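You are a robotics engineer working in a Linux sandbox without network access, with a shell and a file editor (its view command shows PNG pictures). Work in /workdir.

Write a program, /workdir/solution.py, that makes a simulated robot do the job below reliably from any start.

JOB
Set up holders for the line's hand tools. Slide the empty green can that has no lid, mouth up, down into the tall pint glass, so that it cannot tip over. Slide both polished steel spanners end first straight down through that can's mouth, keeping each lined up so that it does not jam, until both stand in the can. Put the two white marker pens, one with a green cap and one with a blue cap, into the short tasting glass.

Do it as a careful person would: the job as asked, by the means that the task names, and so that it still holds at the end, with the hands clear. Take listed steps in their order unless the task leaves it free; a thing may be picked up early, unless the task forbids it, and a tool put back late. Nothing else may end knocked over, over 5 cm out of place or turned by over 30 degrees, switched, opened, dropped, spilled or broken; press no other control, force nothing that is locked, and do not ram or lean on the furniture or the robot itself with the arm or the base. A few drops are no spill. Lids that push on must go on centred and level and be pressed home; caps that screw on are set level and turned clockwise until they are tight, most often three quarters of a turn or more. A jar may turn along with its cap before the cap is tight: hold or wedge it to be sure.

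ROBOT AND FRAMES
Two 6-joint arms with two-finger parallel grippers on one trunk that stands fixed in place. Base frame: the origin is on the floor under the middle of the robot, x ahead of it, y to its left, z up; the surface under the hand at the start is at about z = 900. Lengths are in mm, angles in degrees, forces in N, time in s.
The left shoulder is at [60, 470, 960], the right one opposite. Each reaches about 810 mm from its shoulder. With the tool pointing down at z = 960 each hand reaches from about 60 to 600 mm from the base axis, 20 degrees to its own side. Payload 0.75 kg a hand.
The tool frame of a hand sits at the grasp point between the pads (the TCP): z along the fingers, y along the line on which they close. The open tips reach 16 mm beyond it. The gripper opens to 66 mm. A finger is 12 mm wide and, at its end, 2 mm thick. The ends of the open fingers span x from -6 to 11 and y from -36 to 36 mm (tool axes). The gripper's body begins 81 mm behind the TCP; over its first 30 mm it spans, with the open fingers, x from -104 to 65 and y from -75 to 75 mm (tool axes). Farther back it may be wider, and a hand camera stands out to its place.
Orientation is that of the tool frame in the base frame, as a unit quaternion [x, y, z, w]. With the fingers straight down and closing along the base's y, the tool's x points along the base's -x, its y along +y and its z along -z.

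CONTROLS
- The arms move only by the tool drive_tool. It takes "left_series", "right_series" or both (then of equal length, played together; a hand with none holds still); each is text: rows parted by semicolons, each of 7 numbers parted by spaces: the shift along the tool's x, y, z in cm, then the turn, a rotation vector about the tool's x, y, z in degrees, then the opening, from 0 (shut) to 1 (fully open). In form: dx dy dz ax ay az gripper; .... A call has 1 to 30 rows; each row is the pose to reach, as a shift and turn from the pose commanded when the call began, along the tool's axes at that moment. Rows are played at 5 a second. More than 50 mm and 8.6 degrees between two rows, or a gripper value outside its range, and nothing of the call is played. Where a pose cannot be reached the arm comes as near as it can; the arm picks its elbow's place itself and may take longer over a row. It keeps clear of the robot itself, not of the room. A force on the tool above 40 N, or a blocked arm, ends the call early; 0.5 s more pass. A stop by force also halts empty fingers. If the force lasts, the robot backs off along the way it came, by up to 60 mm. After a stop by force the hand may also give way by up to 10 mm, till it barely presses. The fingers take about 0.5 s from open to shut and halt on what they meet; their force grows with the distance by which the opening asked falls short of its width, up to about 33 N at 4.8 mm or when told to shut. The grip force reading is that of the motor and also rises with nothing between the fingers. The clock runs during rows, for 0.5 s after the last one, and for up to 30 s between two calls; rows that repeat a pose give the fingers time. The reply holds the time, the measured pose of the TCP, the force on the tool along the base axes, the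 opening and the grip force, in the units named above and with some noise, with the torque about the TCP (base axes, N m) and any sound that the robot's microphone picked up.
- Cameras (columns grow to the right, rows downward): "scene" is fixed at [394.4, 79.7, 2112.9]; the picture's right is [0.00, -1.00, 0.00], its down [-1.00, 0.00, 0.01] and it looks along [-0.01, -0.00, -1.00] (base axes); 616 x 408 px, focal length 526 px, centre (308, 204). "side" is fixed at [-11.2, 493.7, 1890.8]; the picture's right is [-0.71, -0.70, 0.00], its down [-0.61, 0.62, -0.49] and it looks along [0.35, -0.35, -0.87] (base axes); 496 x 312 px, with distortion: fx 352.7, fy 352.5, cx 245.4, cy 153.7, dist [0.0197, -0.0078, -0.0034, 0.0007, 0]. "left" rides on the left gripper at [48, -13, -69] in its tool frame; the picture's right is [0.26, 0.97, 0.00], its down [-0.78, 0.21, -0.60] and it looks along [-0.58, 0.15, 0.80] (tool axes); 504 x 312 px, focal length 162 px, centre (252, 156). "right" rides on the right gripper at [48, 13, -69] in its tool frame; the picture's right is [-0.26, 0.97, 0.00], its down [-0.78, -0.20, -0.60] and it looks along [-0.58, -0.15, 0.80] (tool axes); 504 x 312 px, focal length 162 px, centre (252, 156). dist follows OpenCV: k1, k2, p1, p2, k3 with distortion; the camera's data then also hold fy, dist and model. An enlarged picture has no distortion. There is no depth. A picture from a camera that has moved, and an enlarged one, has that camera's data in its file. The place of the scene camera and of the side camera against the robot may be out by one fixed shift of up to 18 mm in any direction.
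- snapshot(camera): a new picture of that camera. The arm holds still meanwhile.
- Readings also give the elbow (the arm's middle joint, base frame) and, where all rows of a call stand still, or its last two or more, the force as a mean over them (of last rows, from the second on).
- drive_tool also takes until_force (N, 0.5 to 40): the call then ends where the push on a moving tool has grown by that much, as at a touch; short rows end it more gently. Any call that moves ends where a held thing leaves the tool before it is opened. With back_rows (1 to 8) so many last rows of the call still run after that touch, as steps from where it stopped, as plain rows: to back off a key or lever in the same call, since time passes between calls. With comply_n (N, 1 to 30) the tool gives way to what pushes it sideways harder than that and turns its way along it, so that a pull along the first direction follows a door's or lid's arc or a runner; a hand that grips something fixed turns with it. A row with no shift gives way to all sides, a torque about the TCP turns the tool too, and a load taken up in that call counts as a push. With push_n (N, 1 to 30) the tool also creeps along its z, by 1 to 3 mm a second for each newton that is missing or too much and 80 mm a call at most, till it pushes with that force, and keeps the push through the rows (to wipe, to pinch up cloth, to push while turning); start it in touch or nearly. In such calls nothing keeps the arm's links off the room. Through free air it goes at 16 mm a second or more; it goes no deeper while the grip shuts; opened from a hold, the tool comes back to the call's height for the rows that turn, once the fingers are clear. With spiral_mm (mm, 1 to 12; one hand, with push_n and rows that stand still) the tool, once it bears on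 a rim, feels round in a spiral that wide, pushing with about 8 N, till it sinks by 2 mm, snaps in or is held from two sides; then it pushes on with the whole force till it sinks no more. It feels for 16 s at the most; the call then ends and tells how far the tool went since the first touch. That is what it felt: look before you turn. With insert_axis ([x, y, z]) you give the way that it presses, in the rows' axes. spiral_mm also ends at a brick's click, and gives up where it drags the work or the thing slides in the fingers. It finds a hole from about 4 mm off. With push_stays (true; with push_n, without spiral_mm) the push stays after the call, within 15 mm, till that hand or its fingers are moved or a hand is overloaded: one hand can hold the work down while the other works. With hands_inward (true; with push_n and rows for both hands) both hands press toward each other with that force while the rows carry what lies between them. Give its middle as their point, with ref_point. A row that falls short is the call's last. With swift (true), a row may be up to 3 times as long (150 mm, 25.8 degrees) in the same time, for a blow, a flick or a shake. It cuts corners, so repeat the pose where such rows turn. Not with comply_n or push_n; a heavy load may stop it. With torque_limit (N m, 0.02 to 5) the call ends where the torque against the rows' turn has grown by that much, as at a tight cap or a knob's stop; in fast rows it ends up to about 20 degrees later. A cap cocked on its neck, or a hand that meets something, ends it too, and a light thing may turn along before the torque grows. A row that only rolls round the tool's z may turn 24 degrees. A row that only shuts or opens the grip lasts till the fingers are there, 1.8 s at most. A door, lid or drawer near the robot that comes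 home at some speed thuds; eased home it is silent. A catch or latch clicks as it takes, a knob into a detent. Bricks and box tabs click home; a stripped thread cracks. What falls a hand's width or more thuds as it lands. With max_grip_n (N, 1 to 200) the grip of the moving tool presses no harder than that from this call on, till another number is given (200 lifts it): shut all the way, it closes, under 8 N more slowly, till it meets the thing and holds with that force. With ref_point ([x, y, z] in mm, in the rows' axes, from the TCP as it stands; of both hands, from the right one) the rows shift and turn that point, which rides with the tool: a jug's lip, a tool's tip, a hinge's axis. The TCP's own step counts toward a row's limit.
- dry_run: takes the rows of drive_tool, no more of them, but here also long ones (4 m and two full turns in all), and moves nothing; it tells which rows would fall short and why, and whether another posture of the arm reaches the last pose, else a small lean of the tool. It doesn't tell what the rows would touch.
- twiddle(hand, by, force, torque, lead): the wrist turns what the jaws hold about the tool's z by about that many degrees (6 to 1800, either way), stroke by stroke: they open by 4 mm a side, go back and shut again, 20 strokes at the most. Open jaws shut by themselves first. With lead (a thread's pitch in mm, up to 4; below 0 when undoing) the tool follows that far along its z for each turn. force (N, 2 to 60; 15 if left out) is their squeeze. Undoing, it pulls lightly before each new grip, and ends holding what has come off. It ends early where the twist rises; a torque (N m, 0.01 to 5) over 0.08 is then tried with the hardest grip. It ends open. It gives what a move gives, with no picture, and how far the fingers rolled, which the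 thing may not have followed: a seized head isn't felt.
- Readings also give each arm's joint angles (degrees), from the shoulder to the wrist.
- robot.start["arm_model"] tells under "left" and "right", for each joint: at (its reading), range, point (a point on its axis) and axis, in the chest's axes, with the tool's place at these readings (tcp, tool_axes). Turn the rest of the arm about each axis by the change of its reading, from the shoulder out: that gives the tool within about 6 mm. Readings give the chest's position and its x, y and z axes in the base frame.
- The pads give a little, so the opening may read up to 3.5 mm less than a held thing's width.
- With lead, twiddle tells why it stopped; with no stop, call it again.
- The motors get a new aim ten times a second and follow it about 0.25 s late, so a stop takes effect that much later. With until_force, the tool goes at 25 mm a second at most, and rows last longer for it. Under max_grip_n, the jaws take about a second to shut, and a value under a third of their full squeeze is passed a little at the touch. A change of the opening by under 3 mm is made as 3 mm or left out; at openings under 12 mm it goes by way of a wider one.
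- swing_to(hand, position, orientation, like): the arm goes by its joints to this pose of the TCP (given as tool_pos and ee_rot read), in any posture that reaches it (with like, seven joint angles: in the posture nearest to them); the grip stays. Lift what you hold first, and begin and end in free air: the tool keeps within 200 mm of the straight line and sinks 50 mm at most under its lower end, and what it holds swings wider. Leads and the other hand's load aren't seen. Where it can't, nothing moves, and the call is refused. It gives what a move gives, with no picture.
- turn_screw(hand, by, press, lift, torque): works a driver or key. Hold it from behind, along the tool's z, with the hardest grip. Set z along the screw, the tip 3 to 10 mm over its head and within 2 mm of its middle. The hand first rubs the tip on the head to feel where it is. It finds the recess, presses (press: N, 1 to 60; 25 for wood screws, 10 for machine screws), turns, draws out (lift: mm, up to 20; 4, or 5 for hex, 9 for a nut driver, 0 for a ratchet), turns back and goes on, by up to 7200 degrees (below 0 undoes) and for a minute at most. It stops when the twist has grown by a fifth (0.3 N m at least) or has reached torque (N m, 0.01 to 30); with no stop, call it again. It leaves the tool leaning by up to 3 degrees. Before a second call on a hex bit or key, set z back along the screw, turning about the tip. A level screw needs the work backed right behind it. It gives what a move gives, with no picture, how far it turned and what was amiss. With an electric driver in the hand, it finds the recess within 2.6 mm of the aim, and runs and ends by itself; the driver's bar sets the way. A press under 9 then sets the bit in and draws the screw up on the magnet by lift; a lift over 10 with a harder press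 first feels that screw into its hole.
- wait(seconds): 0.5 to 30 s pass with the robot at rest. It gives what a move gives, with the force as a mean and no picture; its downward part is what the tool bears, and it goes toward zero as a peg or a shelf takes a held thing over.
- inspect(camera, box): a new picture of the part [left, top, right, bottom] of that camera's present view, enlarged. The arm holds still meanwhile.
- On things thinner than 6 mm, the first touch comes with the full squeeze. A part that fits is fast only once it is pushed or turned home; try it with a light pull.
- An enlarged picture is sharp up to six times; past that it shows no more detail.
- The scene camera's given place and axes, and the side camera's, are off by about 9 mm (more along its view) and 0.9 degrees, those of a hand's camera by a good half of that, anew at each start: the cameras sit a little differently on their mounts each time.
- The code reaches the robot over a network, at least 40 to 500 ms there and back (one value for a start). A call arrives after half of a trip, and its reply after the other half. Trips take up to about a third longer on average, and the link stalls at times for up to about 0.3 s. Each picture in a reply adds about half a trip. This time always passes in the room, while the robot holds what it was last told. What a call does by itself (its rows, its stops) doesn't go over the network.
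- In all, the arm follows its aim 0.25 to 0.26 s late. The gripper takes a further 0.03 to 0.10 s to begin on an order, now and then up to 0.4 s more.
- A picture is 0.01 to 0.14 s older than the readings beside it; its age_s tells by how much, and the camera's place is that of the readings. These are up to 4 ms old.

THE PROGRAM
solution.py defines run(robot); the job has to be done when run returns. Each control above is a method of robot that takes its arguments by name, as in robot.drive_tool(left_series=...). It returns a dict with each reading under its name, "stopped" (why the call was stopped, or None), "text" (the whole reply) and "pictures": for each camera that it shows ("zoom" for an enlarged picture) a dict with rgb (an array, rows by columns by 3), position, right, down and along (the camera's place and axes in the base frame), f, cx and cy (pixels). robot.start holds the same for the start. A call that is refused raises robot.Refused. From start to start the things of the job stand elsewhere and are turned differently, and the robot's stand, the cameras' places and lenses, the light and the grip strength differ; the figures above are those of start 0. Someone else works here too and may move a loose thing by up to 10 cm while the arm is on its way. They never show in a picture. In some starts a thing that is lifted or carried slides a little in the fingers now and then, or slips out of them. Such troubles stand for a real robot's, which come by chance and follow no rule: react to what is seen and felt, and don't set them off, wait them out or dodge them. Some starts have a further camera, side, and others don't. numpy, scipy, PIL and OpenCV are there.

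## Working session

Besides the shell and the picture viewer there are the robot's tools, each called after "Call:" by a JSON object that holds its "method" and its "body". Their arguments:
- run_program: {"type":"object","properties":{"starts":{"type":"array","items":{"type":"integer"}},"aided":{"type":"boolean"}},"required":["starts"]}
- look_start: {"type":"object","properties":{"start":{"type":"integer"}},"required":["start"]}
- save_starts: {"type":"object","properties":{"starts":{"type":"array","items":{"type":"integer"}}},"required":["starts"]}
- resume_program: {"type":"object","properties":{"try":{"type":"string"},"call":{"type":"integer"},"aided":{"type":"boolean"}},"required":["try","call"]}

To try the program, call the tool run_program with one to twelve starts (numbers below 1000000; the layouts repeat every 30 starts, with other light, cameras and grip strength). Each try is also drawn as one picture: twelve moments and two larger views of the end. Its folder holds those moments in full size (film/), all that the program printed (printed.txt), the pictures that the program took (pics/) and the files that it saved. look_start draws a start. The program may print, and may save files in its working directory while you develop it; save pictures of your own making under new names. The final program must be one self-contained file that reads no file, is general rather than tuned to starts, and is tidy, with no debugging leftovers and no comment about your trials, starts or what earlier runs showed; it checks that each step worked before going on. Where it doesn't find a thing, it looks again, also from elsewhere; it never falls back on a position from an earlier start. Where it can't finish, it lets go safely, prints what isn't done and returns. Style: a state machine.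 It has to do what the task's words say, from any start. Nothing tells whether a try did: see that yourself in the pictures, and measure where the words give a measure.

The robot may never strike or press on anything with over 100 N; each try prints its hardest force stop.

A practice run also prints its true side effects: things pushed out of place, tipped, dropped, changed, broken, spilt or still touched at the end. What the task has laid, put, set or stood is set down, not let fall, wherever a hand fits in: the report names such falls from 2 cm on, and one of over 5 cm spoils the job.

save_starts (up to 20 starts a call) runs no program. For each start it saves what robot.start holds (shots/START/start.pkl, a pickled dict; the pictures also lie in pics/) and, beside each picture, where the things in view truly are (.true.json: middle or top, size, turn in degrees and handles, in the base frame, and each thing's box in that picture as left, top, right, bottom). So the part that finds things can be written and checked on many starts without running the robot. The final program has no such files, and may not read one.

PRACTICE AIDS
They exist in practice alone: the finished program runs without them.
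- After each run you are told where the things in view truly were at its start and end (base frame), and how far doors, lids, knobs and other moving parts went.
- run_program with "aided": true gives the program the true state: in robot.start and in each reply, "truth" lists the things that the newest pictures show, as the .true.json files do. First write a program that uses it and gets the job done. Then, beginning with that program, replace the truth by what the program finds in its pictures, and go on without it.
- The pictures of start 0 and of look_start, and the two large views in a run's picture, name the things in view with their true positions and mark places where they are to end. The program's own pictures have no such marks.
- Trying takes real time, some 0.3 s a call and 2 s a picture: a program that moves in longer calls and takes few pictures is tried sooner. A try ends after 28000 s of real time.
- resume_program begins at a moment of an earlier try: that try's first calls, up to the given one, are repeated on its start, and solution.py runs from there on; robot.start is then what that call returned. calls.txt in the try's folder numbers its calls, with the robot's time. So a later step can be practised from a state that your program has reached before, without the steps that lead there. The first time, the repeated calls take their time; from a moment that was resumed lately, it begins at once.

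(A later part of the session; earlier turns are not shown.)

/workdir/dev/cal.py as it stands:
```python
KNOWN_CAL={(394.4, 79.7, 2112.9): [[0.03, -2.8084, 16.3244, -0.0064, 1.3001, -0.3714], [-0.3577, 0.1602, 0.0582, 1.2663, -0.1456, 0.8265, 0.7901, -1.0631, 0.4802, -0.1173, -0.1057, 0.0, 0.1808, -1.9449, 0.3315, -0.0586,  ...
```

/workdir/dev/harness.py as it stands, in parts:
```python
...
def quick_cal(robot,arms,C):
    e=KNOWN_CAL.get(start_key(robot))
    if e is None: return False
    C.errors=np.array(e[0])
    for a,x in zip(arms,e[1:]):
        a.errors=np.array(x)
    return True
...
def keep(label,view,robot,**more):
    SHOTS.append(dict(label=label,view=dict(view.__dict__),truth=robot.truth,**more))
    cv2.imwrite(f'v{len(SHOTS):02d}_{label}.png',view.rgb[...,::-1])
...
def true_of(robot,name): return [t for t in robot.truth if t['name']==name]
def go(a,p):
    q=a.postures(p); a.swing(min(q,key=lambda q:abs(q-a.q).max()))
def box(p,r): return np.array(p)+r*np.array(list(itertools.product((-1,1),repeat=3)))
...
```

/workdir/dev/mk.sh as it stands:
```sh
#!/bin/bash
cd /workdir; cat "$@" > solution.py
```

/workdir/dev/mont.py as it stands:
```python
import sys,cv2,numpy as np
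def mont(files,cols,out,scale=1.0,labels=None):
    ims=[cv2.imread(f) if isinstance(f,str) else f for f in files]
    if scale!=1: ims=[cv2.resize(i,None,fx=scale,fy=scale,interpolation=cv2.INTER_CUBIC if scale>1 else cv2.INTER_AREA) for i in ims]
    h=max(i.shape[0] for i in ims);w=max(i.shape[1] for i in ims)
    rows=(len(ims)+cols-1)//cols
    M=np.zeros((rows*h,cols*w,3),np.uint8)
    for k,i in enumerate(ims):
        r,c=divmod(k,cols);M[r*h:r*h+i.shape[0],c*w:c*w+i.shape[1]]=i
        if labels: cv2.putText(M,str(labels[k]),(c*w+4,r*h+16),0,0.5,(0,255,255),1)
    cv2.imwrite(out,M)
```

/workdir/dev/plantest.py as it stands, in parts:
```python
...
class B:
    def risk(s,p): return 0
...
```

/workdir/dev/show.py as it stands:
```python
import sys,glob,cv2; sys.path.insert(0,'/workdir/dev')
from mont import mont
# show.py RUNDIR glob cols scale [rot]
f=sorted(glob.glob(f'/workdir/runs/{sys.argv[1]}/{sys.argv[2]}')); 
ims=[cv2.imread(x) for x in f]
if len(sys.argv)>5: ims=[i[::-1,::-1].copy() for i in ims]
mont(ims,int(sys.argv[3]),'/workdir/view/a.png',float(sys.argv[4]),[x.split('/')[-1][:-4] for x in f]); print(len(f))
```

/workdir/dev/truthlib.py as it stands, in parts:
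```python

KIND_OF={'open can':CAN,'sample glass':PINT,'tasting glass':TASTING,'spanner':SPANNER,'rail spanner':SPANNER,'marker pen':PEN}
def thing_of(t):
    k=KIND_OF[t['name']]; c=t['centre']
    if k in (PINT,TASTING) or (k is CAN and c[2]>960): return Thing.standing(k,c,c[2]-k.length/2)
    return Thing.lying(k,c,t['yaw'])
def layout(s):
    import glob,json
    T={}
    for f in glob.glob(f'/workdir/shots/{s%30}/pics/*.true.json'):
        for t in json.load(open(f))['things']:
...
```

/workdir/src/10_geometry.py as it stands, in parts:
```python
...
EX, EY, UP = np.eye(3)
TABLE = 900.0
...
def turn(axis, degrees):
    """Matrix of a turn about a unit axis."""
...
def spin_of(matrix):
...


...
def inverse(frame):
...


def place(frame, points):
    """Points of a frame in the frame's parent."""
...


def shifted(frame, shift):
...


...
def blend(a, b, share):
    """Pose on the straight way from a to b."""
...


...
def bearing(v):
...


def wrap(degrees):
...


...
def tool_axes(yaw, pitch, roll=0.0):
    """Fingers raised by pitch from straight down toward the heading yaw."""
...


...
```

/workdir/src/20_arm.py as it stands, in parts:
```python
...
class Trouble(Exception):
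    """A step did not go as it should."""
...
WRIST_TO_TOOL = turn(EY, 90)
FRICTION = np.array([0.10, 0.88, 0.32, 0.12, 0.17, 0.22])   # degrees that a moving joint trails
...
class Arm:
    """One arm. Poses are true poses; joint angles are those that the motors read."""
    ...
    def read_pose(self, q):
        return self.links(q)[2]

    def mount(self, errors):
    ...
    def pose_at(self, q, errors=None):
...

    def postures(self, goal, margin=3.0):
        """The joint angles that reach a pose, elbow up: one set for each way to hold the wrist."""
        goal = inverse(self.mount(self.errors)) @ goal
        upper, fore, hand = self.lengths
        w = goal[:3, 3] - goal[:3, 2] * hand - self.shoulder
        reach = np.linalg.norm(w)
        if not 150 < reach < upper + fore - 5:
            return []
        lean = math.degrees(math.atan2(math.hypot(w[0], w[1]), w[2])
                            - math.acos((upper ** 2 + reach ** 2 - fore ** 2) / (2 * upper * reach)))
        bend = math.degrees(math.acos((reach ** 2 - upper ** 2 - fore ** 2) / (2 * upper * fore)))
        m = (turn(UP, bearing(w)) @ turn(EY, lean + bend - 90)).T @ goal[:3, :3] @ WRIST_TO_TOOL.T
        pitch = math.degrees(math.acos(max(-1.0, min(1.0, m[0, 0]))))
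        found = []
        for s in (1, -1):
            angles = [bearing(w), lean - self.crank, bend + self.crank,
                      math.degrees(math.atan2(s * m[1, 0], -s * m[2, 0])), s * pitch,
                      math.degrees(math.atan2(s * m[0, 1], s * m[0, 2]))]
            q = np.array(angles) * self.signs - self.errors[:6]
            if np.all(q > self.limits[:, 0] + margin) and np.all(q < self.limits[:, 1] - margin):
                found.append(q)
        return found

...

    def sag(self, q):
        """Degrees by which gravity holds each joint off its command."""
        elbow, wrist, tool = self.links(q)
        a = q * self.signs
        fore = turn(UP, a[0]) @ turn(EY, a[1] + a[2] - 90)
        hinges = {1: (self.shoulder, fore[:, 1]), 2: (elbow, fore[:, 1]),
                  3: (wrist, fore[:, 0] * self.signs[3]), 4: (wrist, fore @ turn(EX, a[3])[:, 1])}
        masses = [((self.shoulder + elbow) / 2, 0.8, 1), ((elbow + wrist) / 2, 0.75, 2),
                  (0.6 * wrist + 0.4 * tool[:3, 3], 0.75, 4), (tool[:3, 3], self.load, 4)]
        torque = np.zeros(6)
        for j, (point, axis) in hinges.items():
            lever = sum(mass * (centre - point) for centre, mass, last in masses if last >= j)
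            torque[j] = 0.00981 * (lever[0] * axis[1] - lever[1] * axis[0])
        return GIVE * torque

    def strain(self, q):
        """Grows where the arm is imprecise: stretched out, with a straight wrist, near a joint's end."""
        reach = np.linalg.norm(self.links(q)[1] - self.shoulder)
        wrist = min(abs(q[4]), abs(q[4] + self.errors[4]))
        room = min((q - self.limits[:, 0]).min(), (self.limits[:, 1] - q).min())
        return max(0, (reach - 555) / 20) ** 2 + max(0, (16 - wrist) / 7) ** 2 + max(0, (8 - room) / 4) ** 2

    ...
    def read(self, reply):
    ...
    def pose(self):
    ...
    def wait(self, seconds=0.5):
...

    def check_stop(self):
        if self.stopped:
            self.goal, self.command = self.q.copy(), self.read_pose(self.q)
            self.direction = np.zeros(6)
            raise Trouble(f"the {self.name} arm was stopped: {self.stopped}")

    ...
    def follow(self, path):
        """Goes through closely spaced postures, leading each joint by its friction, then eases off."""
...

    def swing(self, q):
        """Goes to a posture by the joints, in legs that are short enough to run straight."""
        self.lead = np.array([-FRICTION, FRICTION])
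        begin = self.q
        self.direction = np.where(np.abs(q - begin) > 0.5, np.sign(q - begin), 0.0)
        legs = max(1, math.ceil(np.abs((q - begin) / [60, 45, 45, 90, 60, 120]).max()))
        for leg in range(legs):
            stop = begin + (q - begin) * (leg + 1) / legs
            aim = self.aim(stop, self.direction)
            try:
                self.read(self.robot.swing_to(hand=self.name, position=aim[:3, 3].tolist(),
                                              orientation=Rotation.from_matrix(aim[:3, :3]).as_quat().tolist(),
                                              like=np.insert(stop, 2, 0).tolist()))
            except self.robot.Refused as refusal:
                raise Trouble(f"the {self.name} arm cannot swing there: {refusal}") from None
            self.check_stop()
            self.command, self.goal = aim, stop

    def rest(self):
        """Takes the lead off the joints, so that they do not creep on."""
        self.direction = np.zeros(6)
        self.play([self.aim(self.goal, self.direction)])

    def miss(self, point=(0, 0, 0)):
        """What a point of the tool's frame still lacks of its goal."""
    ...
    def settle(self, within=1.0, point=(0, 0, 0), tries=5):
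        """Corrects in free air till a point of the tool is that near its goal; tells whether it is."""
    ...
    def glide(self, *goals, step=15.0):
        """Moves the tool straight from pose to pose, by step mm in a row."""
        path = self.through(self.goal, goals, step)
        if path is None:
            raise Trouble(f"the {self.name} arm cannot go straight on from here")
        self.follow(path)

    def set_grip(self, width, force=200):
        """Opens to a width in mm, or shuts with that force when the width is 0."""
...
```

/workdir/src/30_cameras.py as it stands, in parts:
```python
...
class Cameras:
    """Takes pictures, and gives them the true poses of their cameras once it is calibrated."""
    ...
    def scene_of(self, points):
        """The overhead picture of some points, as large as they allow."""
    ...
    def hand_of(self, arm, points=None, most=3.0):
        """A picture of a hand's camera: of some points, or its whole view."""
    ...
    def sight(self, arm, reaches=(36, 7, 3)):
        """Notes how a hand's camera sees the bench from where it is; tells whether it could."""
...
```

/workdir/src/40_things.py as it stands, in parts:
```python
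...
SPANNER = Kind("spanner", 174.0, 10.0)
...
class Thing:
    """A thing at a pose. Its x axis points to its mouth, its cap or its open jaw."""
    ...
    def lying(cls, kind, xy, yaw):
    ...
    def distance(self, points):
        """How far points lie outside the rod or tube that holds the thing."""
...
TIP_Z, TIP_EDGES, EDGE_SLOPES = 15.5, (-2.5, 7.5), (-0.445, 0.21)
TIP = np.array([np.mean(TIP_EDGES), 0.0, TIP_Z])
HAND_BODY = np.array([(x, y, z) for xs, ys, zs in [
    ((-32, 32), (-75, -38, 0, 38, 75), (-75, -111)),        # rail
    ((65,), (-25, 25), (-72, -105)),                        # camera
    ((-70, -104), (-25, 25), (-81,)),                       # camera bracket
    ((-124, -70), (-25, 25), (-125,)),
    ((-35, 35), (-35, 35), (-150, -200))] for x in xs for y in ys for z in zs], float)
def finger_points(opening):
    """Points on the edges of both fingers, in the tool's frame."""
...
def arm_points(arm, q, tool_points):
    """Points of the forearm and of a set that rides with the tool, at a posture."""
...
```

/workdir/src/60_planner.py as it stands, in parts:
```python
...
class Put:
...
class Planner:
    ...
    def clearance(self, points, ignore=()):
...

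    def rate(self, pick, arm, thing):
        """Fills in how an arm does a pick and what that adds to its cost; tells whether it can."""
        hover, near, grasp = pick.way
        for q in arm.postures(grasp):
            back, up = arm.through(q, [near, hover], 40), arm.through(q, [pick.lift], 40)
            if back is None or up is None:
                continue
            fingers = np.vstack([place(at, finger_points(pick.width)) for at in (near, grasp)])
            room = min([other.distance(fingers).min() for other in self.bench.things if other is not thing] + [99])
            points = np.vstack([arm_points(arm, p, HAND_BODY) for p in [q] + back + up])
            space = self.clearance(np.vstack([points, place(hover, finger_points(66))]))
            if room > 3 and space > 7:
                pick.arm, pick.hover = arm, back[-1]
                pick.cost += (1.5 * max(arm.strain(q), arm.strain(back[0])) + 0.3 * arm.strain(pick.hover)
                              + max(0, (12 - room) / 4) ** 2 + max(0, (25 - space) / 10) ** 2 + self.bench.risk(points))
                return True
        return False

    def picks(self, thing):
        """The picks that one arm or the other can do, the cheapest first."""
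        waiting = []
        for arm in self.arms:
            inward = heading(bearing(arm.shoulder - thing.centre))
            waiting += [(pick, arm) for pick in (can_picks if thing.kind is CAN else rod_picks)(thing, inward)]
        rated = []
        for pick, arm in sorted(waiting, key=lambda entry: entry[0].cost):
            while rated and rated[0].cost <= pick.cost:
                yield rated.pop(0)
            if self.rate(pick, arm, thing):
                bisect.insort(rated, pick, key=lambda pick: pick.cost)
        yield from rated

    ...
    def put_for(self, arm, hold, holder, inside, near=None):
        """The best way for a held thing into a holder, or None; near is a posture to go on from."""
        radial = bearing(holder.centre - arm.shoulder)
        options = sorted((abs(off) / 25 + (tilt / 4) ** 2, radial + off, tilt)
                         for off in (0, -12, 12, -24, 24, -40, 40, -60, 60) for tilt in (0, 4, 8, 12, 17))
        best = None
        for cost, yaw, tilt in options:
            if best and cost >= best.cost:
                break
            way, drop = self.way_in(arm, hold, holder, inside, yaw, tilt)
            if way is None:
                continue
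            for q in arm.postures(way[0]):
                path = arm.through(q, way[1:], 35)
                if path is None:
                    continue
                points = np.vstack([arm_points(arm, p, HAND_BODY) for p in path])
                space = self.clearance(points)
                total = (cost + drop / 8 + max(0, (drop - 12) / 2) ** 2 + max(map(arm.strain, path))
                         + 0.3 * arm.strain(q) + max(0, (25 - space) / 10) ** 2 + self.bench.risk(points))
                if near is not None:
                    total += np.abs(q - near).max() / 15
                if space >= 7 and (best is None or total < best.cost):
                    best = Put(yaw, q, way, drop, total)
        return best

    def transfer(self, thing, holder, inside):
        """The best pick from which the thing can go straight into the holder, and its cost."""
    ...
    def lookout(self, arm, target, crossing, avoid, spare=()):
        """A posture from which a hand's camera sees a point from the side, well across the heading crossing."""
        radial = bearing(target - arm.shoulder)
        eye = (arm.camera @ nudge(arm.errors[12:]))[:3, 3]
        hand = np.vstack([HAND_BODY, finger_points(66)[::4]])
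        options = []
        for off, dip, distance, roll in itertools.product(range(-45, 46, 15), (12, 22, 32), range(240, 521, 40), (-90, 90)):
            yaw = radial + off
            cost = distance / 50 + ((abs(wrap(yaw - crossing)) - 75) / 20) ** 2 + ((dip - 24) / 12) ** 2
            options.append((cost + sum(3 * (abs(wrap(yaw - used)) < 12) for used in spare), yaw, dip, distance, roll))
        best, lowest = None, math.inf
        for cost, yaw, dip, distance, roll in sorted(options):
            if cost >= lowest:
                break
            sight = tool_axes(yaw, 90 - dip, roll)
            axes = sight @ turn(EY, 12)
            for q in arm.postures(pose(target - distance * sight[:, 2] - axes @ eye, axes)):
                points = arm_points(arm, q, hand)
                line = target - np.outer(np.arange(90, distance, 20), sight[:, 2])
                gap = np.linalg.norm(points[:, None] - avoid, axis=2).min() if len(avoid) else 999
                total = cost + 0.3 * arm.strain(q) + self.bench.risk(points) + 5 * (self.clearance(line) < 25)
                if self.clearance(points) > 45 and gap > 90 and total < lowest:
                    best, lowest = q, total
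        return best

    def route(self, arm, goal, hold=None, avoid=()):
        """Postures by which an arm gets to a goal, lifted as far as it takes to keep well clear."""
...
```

Call:
{"method": "run_program", "body": {"starts": [6], "aided": true}}

```text
start 6: the program crashed; ended at 27 s after 16 calls; force stops 0; side effects: empty is still touched; picture: runs/015_start6/film.png
truly, at the start (base frame, mm): open can middle [379.0, -17.0, 977.0], turned 164.0 degrees; sample glass middle [585.0, 281.0, 975.0], turned 145.0 degrees; spanner middle [416.0, 324.0, 904.0], turned 85.0 degrees; rail spanner middle [327.0, 146.0, 904.0], turned -89.0 degrees; marker pen middle [422.0, -225.0, 909.0], turned -108.0 degrees; tasting glass middle [501.0, -90.0, 946.0], turned -172.0 degrees; marker pen middle [305.0, -197.0, 909.0], turned -108.0 degrees; can tab middle [535.0, -619.0, 1054.0], turned to -0.0 degrees (shut 0.0, open 85.0); pilsner can middle [524.0, -620.0, 978.0], turned -85.0 degrees; can tab middle [520.0, -730.0, 1054.0], turned to -0.0 degrees (shut 0.0, open 85.0); green start button middle [600.0, -443.0, 967.0], slid to -0.0 (shut 0.0, open 5.0); red stop button middle [600.0, -517.0, 967.0], slid to -0.0 (shut 0.0, open 5.0); can tab middle [608.0, -652.0, 1099.0], turned to -0.0 degrees (shut 0.0, open 85.0); dark ale can middle [612.0, -661.0, 1023.0], turned 28.0 degrees; dark ale can middle [524.0, -740.0, 978.0], turned -50.0 degrees; emergency stop middle [665.0, -524.0, 985.0], slid to 0.0 (shut 0.0, open 7.0)
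truly, at the end (base frame, mm): open can middle [383.0, -14.0, 1043.0], turned 165.0 degrees; sample glass middle [585.0, 281.0, 975.0], turned 145.0 degrees; spanner middle [416.0, 324.0, 904.0], turned 85.0 degrees; rail spanner middle [327.0, 146.0, 904.0], turned -89.0 degrees; marker pen middle [422.0, -225.0, 909.0], turned -108.0 degrees; tasting glass middle [501.0, -90.0, 946.0], turned -172.0 degrees; marker pen middle [305.0, -197.0, 909.0], turned -108.0 degrees; can tab middle [535.0, -619.0, 1054.0], turned to -0.0 degrees (shut 0.0, open 85.0); pilsner can middle [524.0, -620.0, 978.0], turned -85.0 degrees; can tab middle [520.0, -730.0, 1054.0], turned to -0.0 degrees (shut 0.0, open 85.0); green start button middle [600.0, -443.0, 967.0], slid to -0.0 (shut 0.0, open 5.0); red stop button middle [600.0, -517.0, 967.0], slid to -0.0 (shut 0.0, open 5.0); can tab middle [608.0, -652.0, 1099.0], turned to -0.0 degrees (shut 0.0, open 85.0); dark ale can middle [612.0, -661.0, 1023.0], turned 28.0 degrees; dark ale can middle [524.0, -740.0, 978.0], turned -50.0 degrees; batch card middle [600.0, -310.0, 901.0], turned 0.0 degrees
truly, parts that move: can tab turns from 0 (shut) to 85 (open) degrees: -0 at the start, -0 to -0 on the way, -0 at the end; can tab turns from 0 (shut) to 85 (open) degrees: -0 at the start, -0 to -0 on the way, -0 at the end; green start button slides from 0 (shut) to 5 (open) mm: -0 at the start, -0 to -0 on the way, -0 at the end; red stop button slides from 0 (shut) to 5 (open) mm: -0 at the start, -0 to -0 on the way, -0 at the end; can tab turns from 0 (shut) to 85 (open) degrees: -0 at the start, -0 to -0 on the way, -0 at the end; emergency stop slides from 0 (shut) to 7 (open) mm: 0 at the start, 0 to 0 on the way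, 0 at the end
can left top 1 pitch 82.0
  settle [ 1.  -0.9 -2.2] [-0.8  0.6 -0. ] 1
  settle [-0.4  0.3  1.2] [-0.   0.2  0.6] 1
  shut miss [0.4 0.2 0.9] op 58.2 F [0] true-pred [3. 2. 1.] tilt 1 ft [900.0, 1056.0] 13
  lift miss [-0.9 -0.4  1.1] op 58.2 F [0] true-pred [2.6 2.6 1.2] tilt 1 ft [965.0, 1121.0] 15
Traceback (most recent call last):
  File "solution.py", line 939, in run
    try: experiment(Spy(robot))
         ~~~~~~~~~~^^^^^^^^^^^^
  File "solution.py", line 983, in experiment
    travel(a,put.above,hold); a.rest()
    ~~~~~~^^^^^^^^^^^^^^^^^^
  File "solution.py", line 962, in travel
    for stop in P.route(a,q,hold,avoid): a.swing(stop)
                                         ~~~~~~~^^^^^^
  File "solution.py", line 350, in swing
    raise Trouble(f"the {self.name} arm cannot swing there: {refusal}") from None
<run_path>.Trouble: the left arm cannot swing there: it found no way there; nothing moved
```

```bash
cd /workdir; python3 - <<'E'
p='src/20_arm.py'; s=open(p).read()
a=s.index("    def postures("); b=s.index("    def sag(self")
s=s[:a]+'''    def posture(self, goal, margin=3.0):
        """The joint angles that reach a pose, or None. The wrist is always bent to the same side."""
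        goal = inverse(self.mount(self.errors)) @ goal
        upper, fore, hand = self.lengths
        w = goal[:3, 3] - goal[:3, 2] * hand - self.shoulder
        reach = np.linalg.norm(w)
        if not 150 < reach < upper + fore - 4 - margin:
            return None
        lean = math.degrees(math.atan2(math.hypot(w[0], w[1]), w[2])
                            - math.acos((upper ** 2 + reach ** 2 - fore ** 2) / (2 * upper * reach)))
        bend = math.degrees(math.acos((reach ** 2 - upper ** 2 - fore ** 2) / (2 * upper * fore)))
        m = (turn(UP, bearing(w)) @ turn(EY, lean + bend - 90)).T @ goal[:3, :3] @ WRIST_TO_TOOL.T
        wrist = np.degrees([math.atan2(m[1, 0], -m[2, 0]), math.acos(np.clip(m[0, 0], -1, 1)), math.atan2(m[0, 1], m[0, 2])])
        q = np.array([bearing(w), lean - self.crank, bend + self.crank, *wrist]) * self.signs - self.errors[:6]
        within = np.all(q > self.limits[:, 0] + margin) and np.all(q < self.limits[:, 1] - margin)
        return q if within and min(q[4], wrist[1]) > 2 * margin else None

    def through(self, q, goals, step, margin=3.0):
        """Postures along straight ways from a posture through some poses, or None."""
        path, begin = [q], self.pose_at(q)
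        for goal in goals:
            count = max(1, math.ceil(np.linalg.norm(goal[:3, 3] - begin[:3, 3]) / step),
                        math.ceil(np.linalg.norm(spin_of(goal[:3, :3] @ begin[:3, :3].T)) * 3 / step))
            for i in range(1, count + 1):
                path.append(self.posture(goal if i == count else blend(begin, goal, i / count), margin))
                if path[-1] is None or np.abs(path[-1] - path[-2]).max() > 60:
                    return None
            begin = goal
        return path[1:]

'''+s[b:]
a=s.index("    def swing(self"); b=s.index("    def rest(self")
s=s[:a]+'''    def swing(self, stops, pace=1.0):
        """Goes by the joints from posture to posture, easing in and out."""
        self.lead = np.array([-FRICTION, FRICTION])
        fine = np.vstack([self.q] + [np.linspace(a, b, 13)[1:] for a, b in zip([self.q] + stops, stops)])
        poses = [self.read_pose(q) for q in fine]
        efforts = [max(np.linalg.norm(b[:3, 3] - a[:3, 3]) / 40, np.linalg.norm(spin_of(b[:3, :3] @ a[:3, :3].T)) / 7.5,
                       np.abs(r - q).max() / 12) for a, b, q, r in zip(poses, poses[1:], fine, fine[1:])]
        done = np.append(0, np.cumsum(efforts))
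        count = math.ceil(done[-1] / pace) + 3
        speeds = np.minimum(1, np.minimum(np.arange(1, count + 1), np.arange(count, 0, -1)) / 3)
        marks = np.cumsum(speeds) / speeds.sum() * done[-1]
        self.follow(np.column_stack([np.interp(marks, done, joint) for joint in fine.T]))
        if np.linalg.norm(self.miss()) > 25 or np.abs(self.goal - self.q).max() > 25:
            self.let_be()
            raise Trouble(f"the {self.name} arm did not get where it was sent")

'''+s[b:]
s=s.replace('''    def check_stop(self):
        if self.stopped:
            self.goal, self.command = self.q.copy(), self.read_pose(self.q)
            self.direction = np.zeros(6)
            raise''','''    def let_be(self):
        """Makes the place where the arm has got to its goal."""
        self.goal, self.direction = self.q.copy(), np.zeros(6)

    def check_stop(self):
        if self.stopped:
            self.let_be()
            self.command = self.read_pose(self.q)
            raise''')
s=s.replace("path = self.through(self.goal, goals, step)\n","path = self.through(self.goal, goals, step, margin=1.0)\n")
s=s.replace("wrist = min(abs(q[4]), abs(q[4] + self.errors[4]))","wrist = min(q[4], q[4] + self.errors[4])")
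open(p,'w').write(s)

p='src/60_planner.py'; s=open(p).read()
a=s.index("    def rate("); b=s.index("    def picks(")
s=s[:a]+'''    def rate(self, pick, arm, thing):
        """Fills in how an arm does a pick and what that adds to its cost; tells whether it can."""
        hover, near, grasp = pick.way
        q = arm.posture(grasp)
        back = q is not None and arm.through(q, [near, hover], 40)
        up = back and arm.through(q, [pick.lift], 40)
        if not up:
            return False
        fingers = np.vstack([place(at, finger_points(pick.width)) for at in (near, grasp)])
        room = min([other.distance(fingers).min() for other in self.bench.things if other is not thing] + [99])
        points = np.vstack([arm_points(arm, p, HAND_BODY) for p in [q] + back + up])
        space = self.clearance(np.vstack([points, place(hover, finger_points(66))]))
        pick.arm, pick.hover = arm, back[-1]
        pick.cost += (1.5 * max(arm.strain(q), arm.strain(back[0])) + 0.3 * arm.strain(pick.hover)
                      + max(0, (12 - room) / 4) ** 2 + max(0, (25 - space) / 10) ** 2 + self.bench.risk(points))
        return room > 3 and space > 7

'''+s[b:]
a=s.index("            if way is None:"); b=s.index("        return best\n\n    def transfer")
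s=s[:a]+'''            q = arm.posture(way[0]) if way else None
            path = q is not None and arm.through(q, way[1:], 35)
            if not path:
                continue
            points = np.vstack([arm_points(arm, p, HAND_BODY) for p in path])
            space = self.clearance(points)
            total = (cost + drop / 8 + max(0, (drop - 12) / 2) ** 2 + max(map(arm.strain, path))
                     + 0.3 * arm.strain(q) + max(0, (25 - space) / 10) ** 2 + self.bench.risk(points))
            if near is not None:
                total += np.abs(q - near).max() / 15
            if space > 7 and (best is None or total < best.cost):
                best = Put(yaw, q, way, drop, total)
'''+s[b:]
a=s.index("            for q in arm.postures(pose(target"); b=s.index("        return best\n\n    def route")
s=s[:a]+'''            q = arm.posture(pose(target - distance * sight[:, 2] - axes @ eye, axes))
            if q is None:
                continue
            points = arm_points(arm, q, hand)
            line = target - np.outer(np.arange(90, distance, 20), sight[:, 2])
            gap = np.linalg.norm(points[:, None] - avoid, axis=2).min() if len(avoid) else 999
            total = cost + 0.3 * arm.strain(q) + self.bench.risk(points) + 5 * (self.clearance(line) < 25)
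            if self.clearance(points) > 45 and gap > 90 and total < lowest:
                best, lowest = q, total
'''+s[b:]
open(p,'w').write(s)
p='dev/harness.py'; s=open(p).read()
s=s.replace("q=a.postures(p); a.swing(min(q,key=lambda q:abs(q-a.q).max()))","a.swing([a.posture(p)])")
open(p,'w').write(s)
p='exp/e7.py'; s=open(p).read()
s=s.replace("for stop in P.route(a,q,hold,avoid): a.swing(stop)","a.swing(P.route(a,q,hold,avoid),0.7 if hold else 1.0); print('   swing',a.name,a.miss(),a.goal-a.q)")
open(p,'w').write(s)
E
python3 dev/plantest.py 6 17 28
dev/mk.sh src/[0-46]*.py dev/cal.py dev/harness.py dev/truthlib.py exp/e7.py
```

```text
 6 |can l+1 1+1 p82 t0 y-12 d0 r2 |spa l-1 1+0 p66 t0 y0 d4 r2 |spa l-1 0+2 p82 t0 y-12 d12 r2 |pen r-1 0+0 p90 t0 y12 d0 r2 |pen r-1 0+0 p106 t0 y-12 d0 r3 3s
17 |can l+1 1+3 p90 t4 y-12 d0 r2 |spa l-1 0+5 p82 t4 y0 d10 r2 |spa l-1 0+6 p90 t4 y-12 d14 r2 |pen r+1 1+0 p90 t0 y12 d0 r2 |pen r-1 0+0 p90 t0 y-12 d0 r3 8s
28 |can l+1 1+2 p90 t0 y12 d0 r2 |spa r-1 0+3 p82 t4 y0 d10 r3 |spa l-1 2+21 p98 t4 y24 d20 r2 |pen r-1 0+0 p90 t0 y12 d0 r2 |pen r-1 0+0 p90 t0 y-12 d0 r2 8s
```

Call:
{"method": "run_program", "body": {"starts": [6], "aided": true}}

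```text
start 6: the program crashed; ended at 141 s after 65 calls; force stops 0; side effects: glass tipped; empty tipped; glass was pushed out of place; picture: runs/016_start6/film.png
truly, at the start (base frame, mm): open can middle [379.0, -17.0, 977.0], turned 164.0 degrees; sample glass middle [585.0, 281.0, 975.0], turned 145.0 degrees; spanner middle [416.0, 324.0, 904.0], turned 85.0 degrees; rail spanner middle [327.0, 146.0, 904.0], turned -89.0 degrees; marker pen middle [422.0, -225.0, 909.0], turned -108.0 degrees; tasting glass middle [501.0, -90.0, 946.0], turned -172.0 degrees; marker pen middle [305.0, -197.0, 909.0], turned -108.0 degrees; can tab middle [535.0, -619.0, 1054.0], turned to -0.0 degrees (shut 0.0, open 85.0); pilsner can middle [524.0, -620.0, 978.0], turned -85.0 degrees; can tab middle [520.0, -730.0, 1054.0], turned to -0.0 degrees (shut 0.0, open 85.0); green start button middle [600.0, -443.0, 967.0], slid to -0.0 (shut 0.0, open 5.0); red stop button middle [600.0, -517.0, 967.0], slid to -0.0 (shut 0.0, open 5.0); can tab middle [608.0, -652.0, 1099.0], turned to -0.0 degrees (shut 0.0, open 85.0); dark ale can middle [612.0, -661.0, 1023.0], turned 28.0 degrees; dark ale can middle [524.0, -740.0, 978.0], turned -50.0 degrees; emergency stop middle [665.0, -524.0, 985.0], slid to 0.0 (shut 0.0, open 7.0)
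truly, at the end (base frame, mm): open can middle [706.0, 305.0, 940.0], turned -91.0 degrees; sample glass middle [655.0, 304.0, 938.0], turned 93.0 degrees; spanner middle [806.0, 294.0, 910.0], turned -48.0 degrees; rail spanner middle [327.0, 146.0, 904.0], turned -89.0 degrees; marker pen middle [422.0, -225.0, 909.0], turned -108.0 degrees; tasting glass middle [501.0, -90.0, 946.0], turned -172.0 degrees; marker pen middle [305.0, -197.0, 909.0], turned -108.0 degrees
truly, parts that move: can tab turns from 0 (shut) to 85 (open) degrees: -0 at the start, -0 to -0 on the way, -0 at the end; can tab turns from 0 (shut) to 85 (open) degrees: -0 at the start, -0 to -0 on the way, -0 at the end; green start button slides from 0 (shut) to 5 (open) mm: -0 at the start, -0 to -0 on the way, -0 at the end; red stop button slides from 0 (shut) to 5 (open) mm: -0 at the start, -0 to -0 on the way, -0 at the end; can tab turns from 0 (shut) to 85 (open) degrees: -0 at the start, -0 to -0 on the way, -0 at the end; emergency stop slides from 0 (shut) to 7 (open) mm: 0 at the start, 0 to 0 on the way, 0 at the end
ss [ 1.2  1.  -9. ] op 58.6 F [0] true-pred [4.3 2.1 1.3] tilt 1 ft [1091.0, 1247.0] 22
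  entry miss [0.3 0.3 0.9] op 58.2 F [ 2.6 -1.4 -2.5] true-pred [ 2.7  0.9 -0.3] tilt 0 ft [1057.0, 1212.0] 28
  end drop 0 miss [ 0.1 -1.3 -1. ] op 58.2 F [0] true-pred [1.2 0.7 1. ] tilt 1 ft [948.0, 1103.0] 30
  rel miss [ 0.3 -0.9 -1.8] op 65.9 F [0] true-pred [ 1.   0.9 -1.7] tilt 1 ft [946.0, 1102.0] 32
   swing left [ 0.4 -0.4 -3.9] [ 0.   0.3  0.5  0.1 -0.1  0.2]
  done true-pred [1. 2. 0.] tilt 1 ft [946.0, 1102.0]
   swing right [ 2.   0.9 -3.4] [0.2 0.8 0.  0.  0.2 0. ]
  time 97
spa left top -1 pitch 65.99999999999999
   swing left [-1.8 -0.6 -5.4] [ 0.1  0.5  0.3  0.3 -0.1  0.1]
  settle [-2.9 -0.  -6.1] [ 0.1 -0.2 -1.1] 2
  settle [-0.3 -0.1 -1.8] [-0.6  0.  -1.1] 3
  shut miss [-0.4 -0.1 -1.1] op 13.0 F [0] true-pred [ 2.   0.  -0.5] tilt 1 ft [898.0, 909.0] 51
  lift miss [-0.3  0.6 -2.4] op 13.0 F [0] true-pred [  3.9  -1.2 -11.5] tilt 11 ft [939.0, 980.0] 53
   swing left [ 2.3 -0.9 -8.4] [-0.1  0.3  0.7  0.4 -0.1  0.1]
   swing right [  0.4   2.1 -14.7] [ 0.1  0.1  1.9  1.2 -0.7 -0.9]
  above miss [ 2.2 -0.9 -8.1] op 13.0 F [0] true-pred [15.  -2.1  1.7] tilt 101 ft [1144.0, 1316.0] 59
  entry miss [ 0.1 -0.7 -1. ] op 13.0 F [ 7.8 -2.3  7.9] true-pred [13.9 -1.8  2. ] tilt 100 ft [1113.0, 1286.0] 64
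Traceback (most recent call last):
  File "solution.py", line 928, in run
    try: experiment(Spy(robot))
         ~~~~~~~~~~^^^^^^^^^^^^
  File "solution.py", line 978, in experiment
    a.glide(*put.way[2:],step=8); shot('end',C.hand_of(other,box(mouth,60),6)); st(f'end drop {put.drop}')
    ~~~~~~~^^^^^^^^^^^^^^^^^^^^^
  File "solution.py", line 370, in glide
    self.follow(path)
    ~~~~~~~~~~~^^^^^^
  File "solution.py", line 326, in follow
    self.play(aims + [aims[-1]] * 2 + [self.aim(last, 0.5 * self.direction)])
    ~~~~~~~~~^^^^^^^^^^^^^^^^^^^^^^^^^^^^^^^^^^^^^^^^^^^^^^^^^^^^^^^^^^^^^^^^
  File "solution.py", line 315, in play
    self.check_stop()
    ~~~~~~~~~~~~~~~^^
  File "solution.py", line 295, in check_stop
    raise Trouble(f"the {self.name} arm was stopped: {self.stopped}")
<run_path>.Trouble: the left arm was stopped: stopped in row 10 (left hand): the held thing left the tool; the commanded pose is now the measured one
```

```bash
cd /workdir; ls runs/016_start6/v*; python3 dev/show.py 016_start6 'v*spa*.png' 3 1
```

```text
runs/016_start6/v01_can_hover.png
runs/016_start6/v02_can_hoverscene.png
runs/016_start6/v03_can_shut.png
runs/016_start6/v04_can_lift.png
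runs/016_start6/v05_can_above.png
runs/016_start6/v06_can_abovescene.png
runs/016_start6/v07_can_end.png
runs/016_start6/v08_can_rel.png
runs/016_start6/v09_can_done.png
runs/016_start6/v10_can_donescene.png
runs/016_start6/v11_spa_hover.png
runs/016_start6/v12_spa_hoverscene.png
runs/016_start6/v13_spa_shut.png
runs/016_start6/v14_spa_lift.png
runs/016_start6/v15_spa_above.png
runs/016_start6/v16_spa_abovescene.png
6
```

View /workdir/view/a.png

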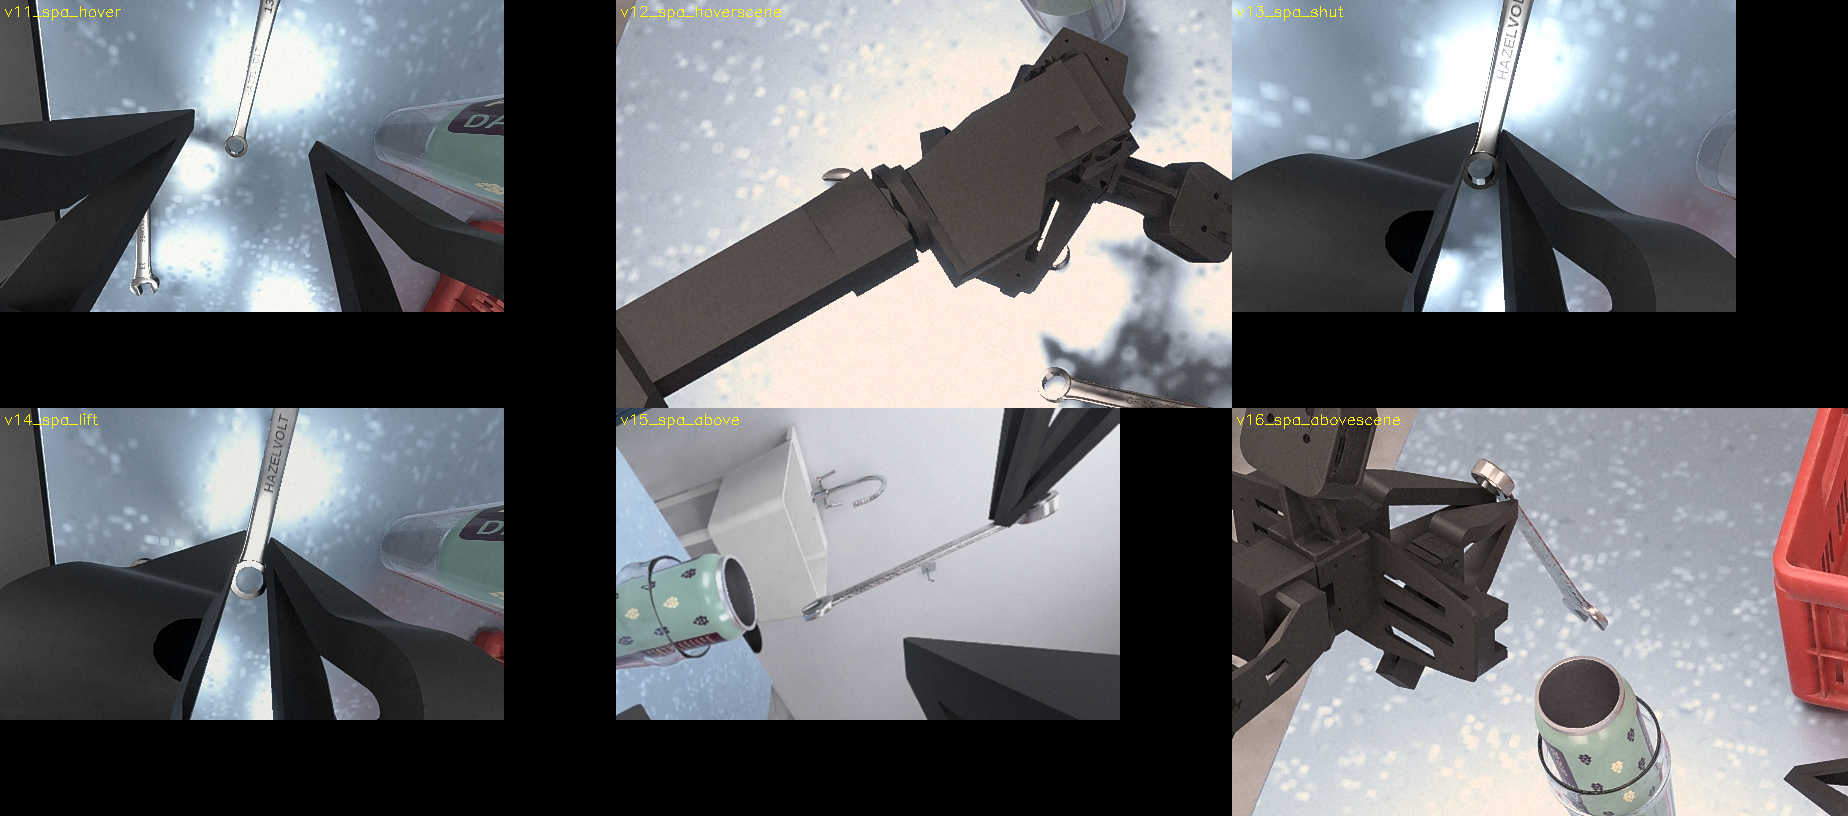

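```bash
cd /workdir
cat > exp/e9.py <<'E'

def experiment(robot):
    L,R=arms=[Arm(robot,'left'),Arm(robot,'right')]; C=Cameras(robot,arms); assert quick_cal(robot,arms,C)
    def sp(): return true_of(robot,'rail spanner')[0]
    c=np.array(sp()['centre']); yaw=sp()['yaw']
    first=True
    for tilt,low,reach in ((0,1,59),(0,-3,59),(8,-3,59),(16,-3,59),(24,-3,59),(-8,-3,59),(0,-3,50),(16,-3,50),(0,-3,76.5),(0,-7,59)):
        C.scene_of(box(c,100)); t=sp(); th=Thing.lying(SPANNER,t['centre'],t['yaw'])
        spot=th.centre-reach*th.axis; A=tool_axes(t['yaw'],tilt,180)
        tips=np.array([(x,0,TIP_Z) for x in TIP_EDGES])-TIP
        depth=(spot[2]-TABLE-low+(tips@A[2]).min())/-A[2,2]
        G=pose(spot-A@(TIP-depth*UP),A)
        if first: go(L,shifted(G,[0,0,80])); first=False
        L.grip=38/66; L.glide(shifted(G,[0,0,20])); L.settle(1.2,TIP); L.glide(G,step=4); z0=L.pose[2,3]-G[2,3]+low
        try:
            L.set_grip(0); o=L.opening; z1=L.pose[2,3]-G[2,3]+low; L.load=0.08
            L.glide(shifted(G,[0,0,45]),step=12); keep(f't{tilt}_l{low}_r{reach}',C.hand_of(L),robot,tool=L.pose); t1=sp(); L.wait(5); C.hand_of(L); t2=sp()
            r=f"tilt {t1['tilt']} -> {t2['tilt']} z {t2['centre'][2]-904.5} of {L.pose[2,3]-G[2,3]-z1+low:.1f} op {L.opening}"
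            L.load=0; L.glide(shifted(G,[0,0,z1-low]),step=6)
        except Trouble as e: r='LOST'
        L.set_grip(38); L.glide(shifted(G,[0,0,40]))
        print(tilt,low,reach,f'corner z {z0:.1f} {z1:.1f} op',o,r,flush=True)
E
dev/mk.sh src/[0-46]*.py dev/cal.py dev/harness.py dev/truthlib.py exp/e9.py
```

```text
(no output)
```

Call:
{"method": "run_program", "body": {"starts": [6], "aided": true}}

```text
start 6: the program ran to its end; ended at 256 s after 125 calls; force stops 0; side effects: none; picture: runs/017_start6/film.png
truly, at the start (base frame, mm): open can middle [379.0, -17.0, 977.0], turned 164.0 degrees; sample glass middle [585.0, 281.0, 975.0], turned 145.0 degrees; spanner middle [416.0, 324.0, 904.0], turned 85.0 degrees; rail spanner middle [327.0, 146.0, 904.0], turned -89.0 degrees; marker pen middle [422.0, -225.0, 909.0], turned -108.0 degrees; tasting glass middle [501.0, -90.0, 946.0], turned -172.0 degrees; marker pen middle [305.0, -197.0, 909.0], turned -108.0 degrees; can tab middle [535.0, -619.0, 1054.0], turned to -0.0 degrees (shut 0.0, open 85.0); pilsner can middle [524.0, -620.0, 978.0], turned -85.0 degrees; can tab middle [520.0, -730.0, 1054.0], turned to -0.0 degrees (shut 0.0, open 85.0); green start button middle [600.0, -443.0, 967.0], slid to -0.0 (shut 0.0, open 5.0); red stop button middle [600.0, -517.0, 967.0], slid to -0.0 (shut 0.0, open 5.0); can tab middle [608.0, -652.0, 1099.0], turned to -0.0 degrees (shut 0.0, open 85.0); dark ale can middle [612.0, -661.0, 1023.0], turned 28.0 degrees; dark ale can middle [524.0, -740.0, 978.0], turned -50.0 degrees; emergency stop middle [665.0, -524.0, 985.0], slid to 0.0 (shut 0.0, open 7.0)
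truly, at the end (base frame, mm): open can middle [379.0, -17.0, 977.0], turned 164.0 degrees; sample glass middle [585.0, 281.0, 975.0], turned 145.0 degrees; spanner middle [416.0, 324.0, 904.0], turned 85.0 degrees; rail spanner middle [355.0, 164.0, 904.0], turned -82.0 degrees; marker pen middle [422.0, -225.0, 909.0], turned -108.0 degrees; tasting glass middle [501.0, -90.0, 946.0], turned -172.0 degrees; marker pen middle [305.0, -197.0, 909.0], turned -108.0 degrees; can tab middle [535.0, -619.0, 1054.0], turned to -0.0 degrees (shut 0.0, open 85.0); pilsner can middle [524.0, -620.0, 978.0], turned -85.0 degrees; can tab middle [520.0, -730.0, 1054.0], turned to -0.0 degrees (shut 0.0, open 85.0); green start button middle [600.0, -443.0, 967.0], slid to -0.0 (shut 0.0, open 5.0); red stop button middle [600.0, -517.0, 967.0], slid to -0.0 (shut 0.0, open 5.0); can tab middle [608.0, -652.0, 1099.0], turned to -0.0 degrees (shut 0.0, open 85.0); dark ale can middle [612.0, -661.0, 1023.0], turned 28.0 degrees; dark ale can middle [524.0, -740.0, 978.0], turned -50.0 degrees; emergency stop middle [665.0, -524.0, 985.0], slid to 0.0 (shut 0.0, open 7.0)
truly, parts that move: can tab turns from 0 (shut) to 85 (open) degrees: -0 at the start, -0 to -0 on the way, -0 at the end; can tab turns from 0 (shut) to 85 (open) degrees: -0 at the start, -0 to -0 on the way, -0 at the end; green start button slides from 0 (shut) to 5 (open) mm: -0 at the start, -0 to -0 on the way, -0 at the end; red stop button slides from 0 (shut) to 5 (open) mm: -0 at the start, -0 to -0 on the way, -0 at the end; can tab turns from 0 (shut) to 85 (open) degrees: -0 at the start, -0 to -0 on the way, -0 at the end; emergency stop slides from 0 (shut) to 7 (open) mm: 0 at the start, 0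 to 0 on the way, 0 at the end
0 1 59 corner z 0.9 0.9 op 13.7 tilt 19 -> 20 z 27.5 of 49.8 op 13.4
0 -3 59 corner z 0.3 0.2 op 13.9 tilt 18 -> 18 z 25.5 of 45.9 op 13.7
8 -3 59 corner z 0.3 0.3 op 13.4 tilt 17 -> 18 z 24.5 of 43.9 op 13.2
16 -3 59 corner z 0.3 0.4 op 13.4 tilt 12 -> 12 z 30.5 of 43.5 op 13.2
24 -3 59 corner z 0.5 0.7 op 13.4 LOST
-8 -3 59 corner z 0.5 0.6 op 13.7 tilt 18 -> 19 z 25.5 of 46.6 op 13.4
0 -3 50 corner z 0.6 0.6 op 11.8 LOST
16 -3 50 corner z 0.4 0.3 op 11.8 tilt 4 -> 4 z 40.5 of 43.9 op 11.8
0 -3 76.5 corner z 0.4 0.3 op 18.1 tilt 1 -> 1 z 40.5 of 42.2 op 18.1
0 -7 59 corner z 0.6 0.4 op 13.4 tilt 15 -> 16 z 21.5 of 39.2 op 13.4
```

```bash
cd /workdir; cat > exp/e9.py <<'E'

def experiment(robot):
    L,R=arms=[Arm(robot,'left'),Arm(robot,'right')]; C=Cameras(robot,arms); assert quick_cal(robot,arms,C)
    name='rail spanner' if true_of(robot,'open can')[0]['centre'][0]<400 else 'spanner'
    def sp(): return true_of(robot,name)[0]
    c=np.array(sp()['centre']); yaw=sp()['yaw']
    first=True
    tests=((0,80,0),(0,76.5,0),(0,73,0),(0,70,0),(12,76.5,0),(24,76.5,0),(-12,76.5,0),(0,76.5,6),(0,40,0),(0,25,0),(0,-45,0),(0,-68,0),(0,-73.5,0),(0,-78,0)) if name!='spanner' else ((0,50,0),(0,40,0),(0,25,0),(0,-45,0),(0,-68,0),(0,-73.5,0),(0,-78,0),(12,-73.5,0))
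    for tilt,reach,skew in tests:
        C.scene_of(box(c,100)); t=sp(); th=Thing.lying(SPANNER,t['centre'],t['yaw'])
        spot=th.centre-reach*th.axis; A=tool_axes(t['yaw']+skew,tilt,180); low=-2
        if name!='spanner': spot=spot+[-3,-1,0]
        tips=np.array([(x,0,TIP_Z) for x in TIP_EDGES])-TIP
        depth=(spot[2]-TABLE-low+(tips@A[2]).min())/-A[2,2]
        G=pose(spot-A@(TIP-depth*UP),A)
        if first: go(L,shifted(G,[0,0,80])); first=False
        L.grip=50/66; L.glide(shifted(G,[0,0,20])); L.settle(1.2,TIP); L.glide(G,step=4); r=''; o=0
        try:
            L.set_grip(0); o=L.opening; z1=L.pose[2,3]-G[2,3]+low; L.load=0.08; r='shut '
            L.glide(shifted(G,[0,0,45]),step=12); keep(f't{tilt}_r{reach}',C.hand_of(L),robot,tool=L.pose); t1=sp(); r+='lift '
            L.glide(shifted(G,[0,0,90]),shifted(G,[0,0,45]),step=45); L.wait(3); C.hand_of(L); t2=sp()
            r=f"tilt {t1['tilt']} -> {t2['tilt']} z {t2['centre'][2]-904.5} of {L.pose[2,3]-G[2,3]-z1+low:.1f} op {L.opening} yaw {wrap(t2['yaw']-t['yaw'])}"
            L.load=0; L.glide(shifted(G,[0,0,z1-low]),step=6)
        except Trouble as e: r+=' LOST'
        L.set_grip(50); L.glide(shifted(G,[0,0,40]))
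        print(tilt,reach,skew,'op',o,r,flush=True)
E
dev/mk.sh src/[0-46]*.py dev/cal.py dev/harness.py dev/truthlib.py exp/e9.py
```

```text
(no output)
```

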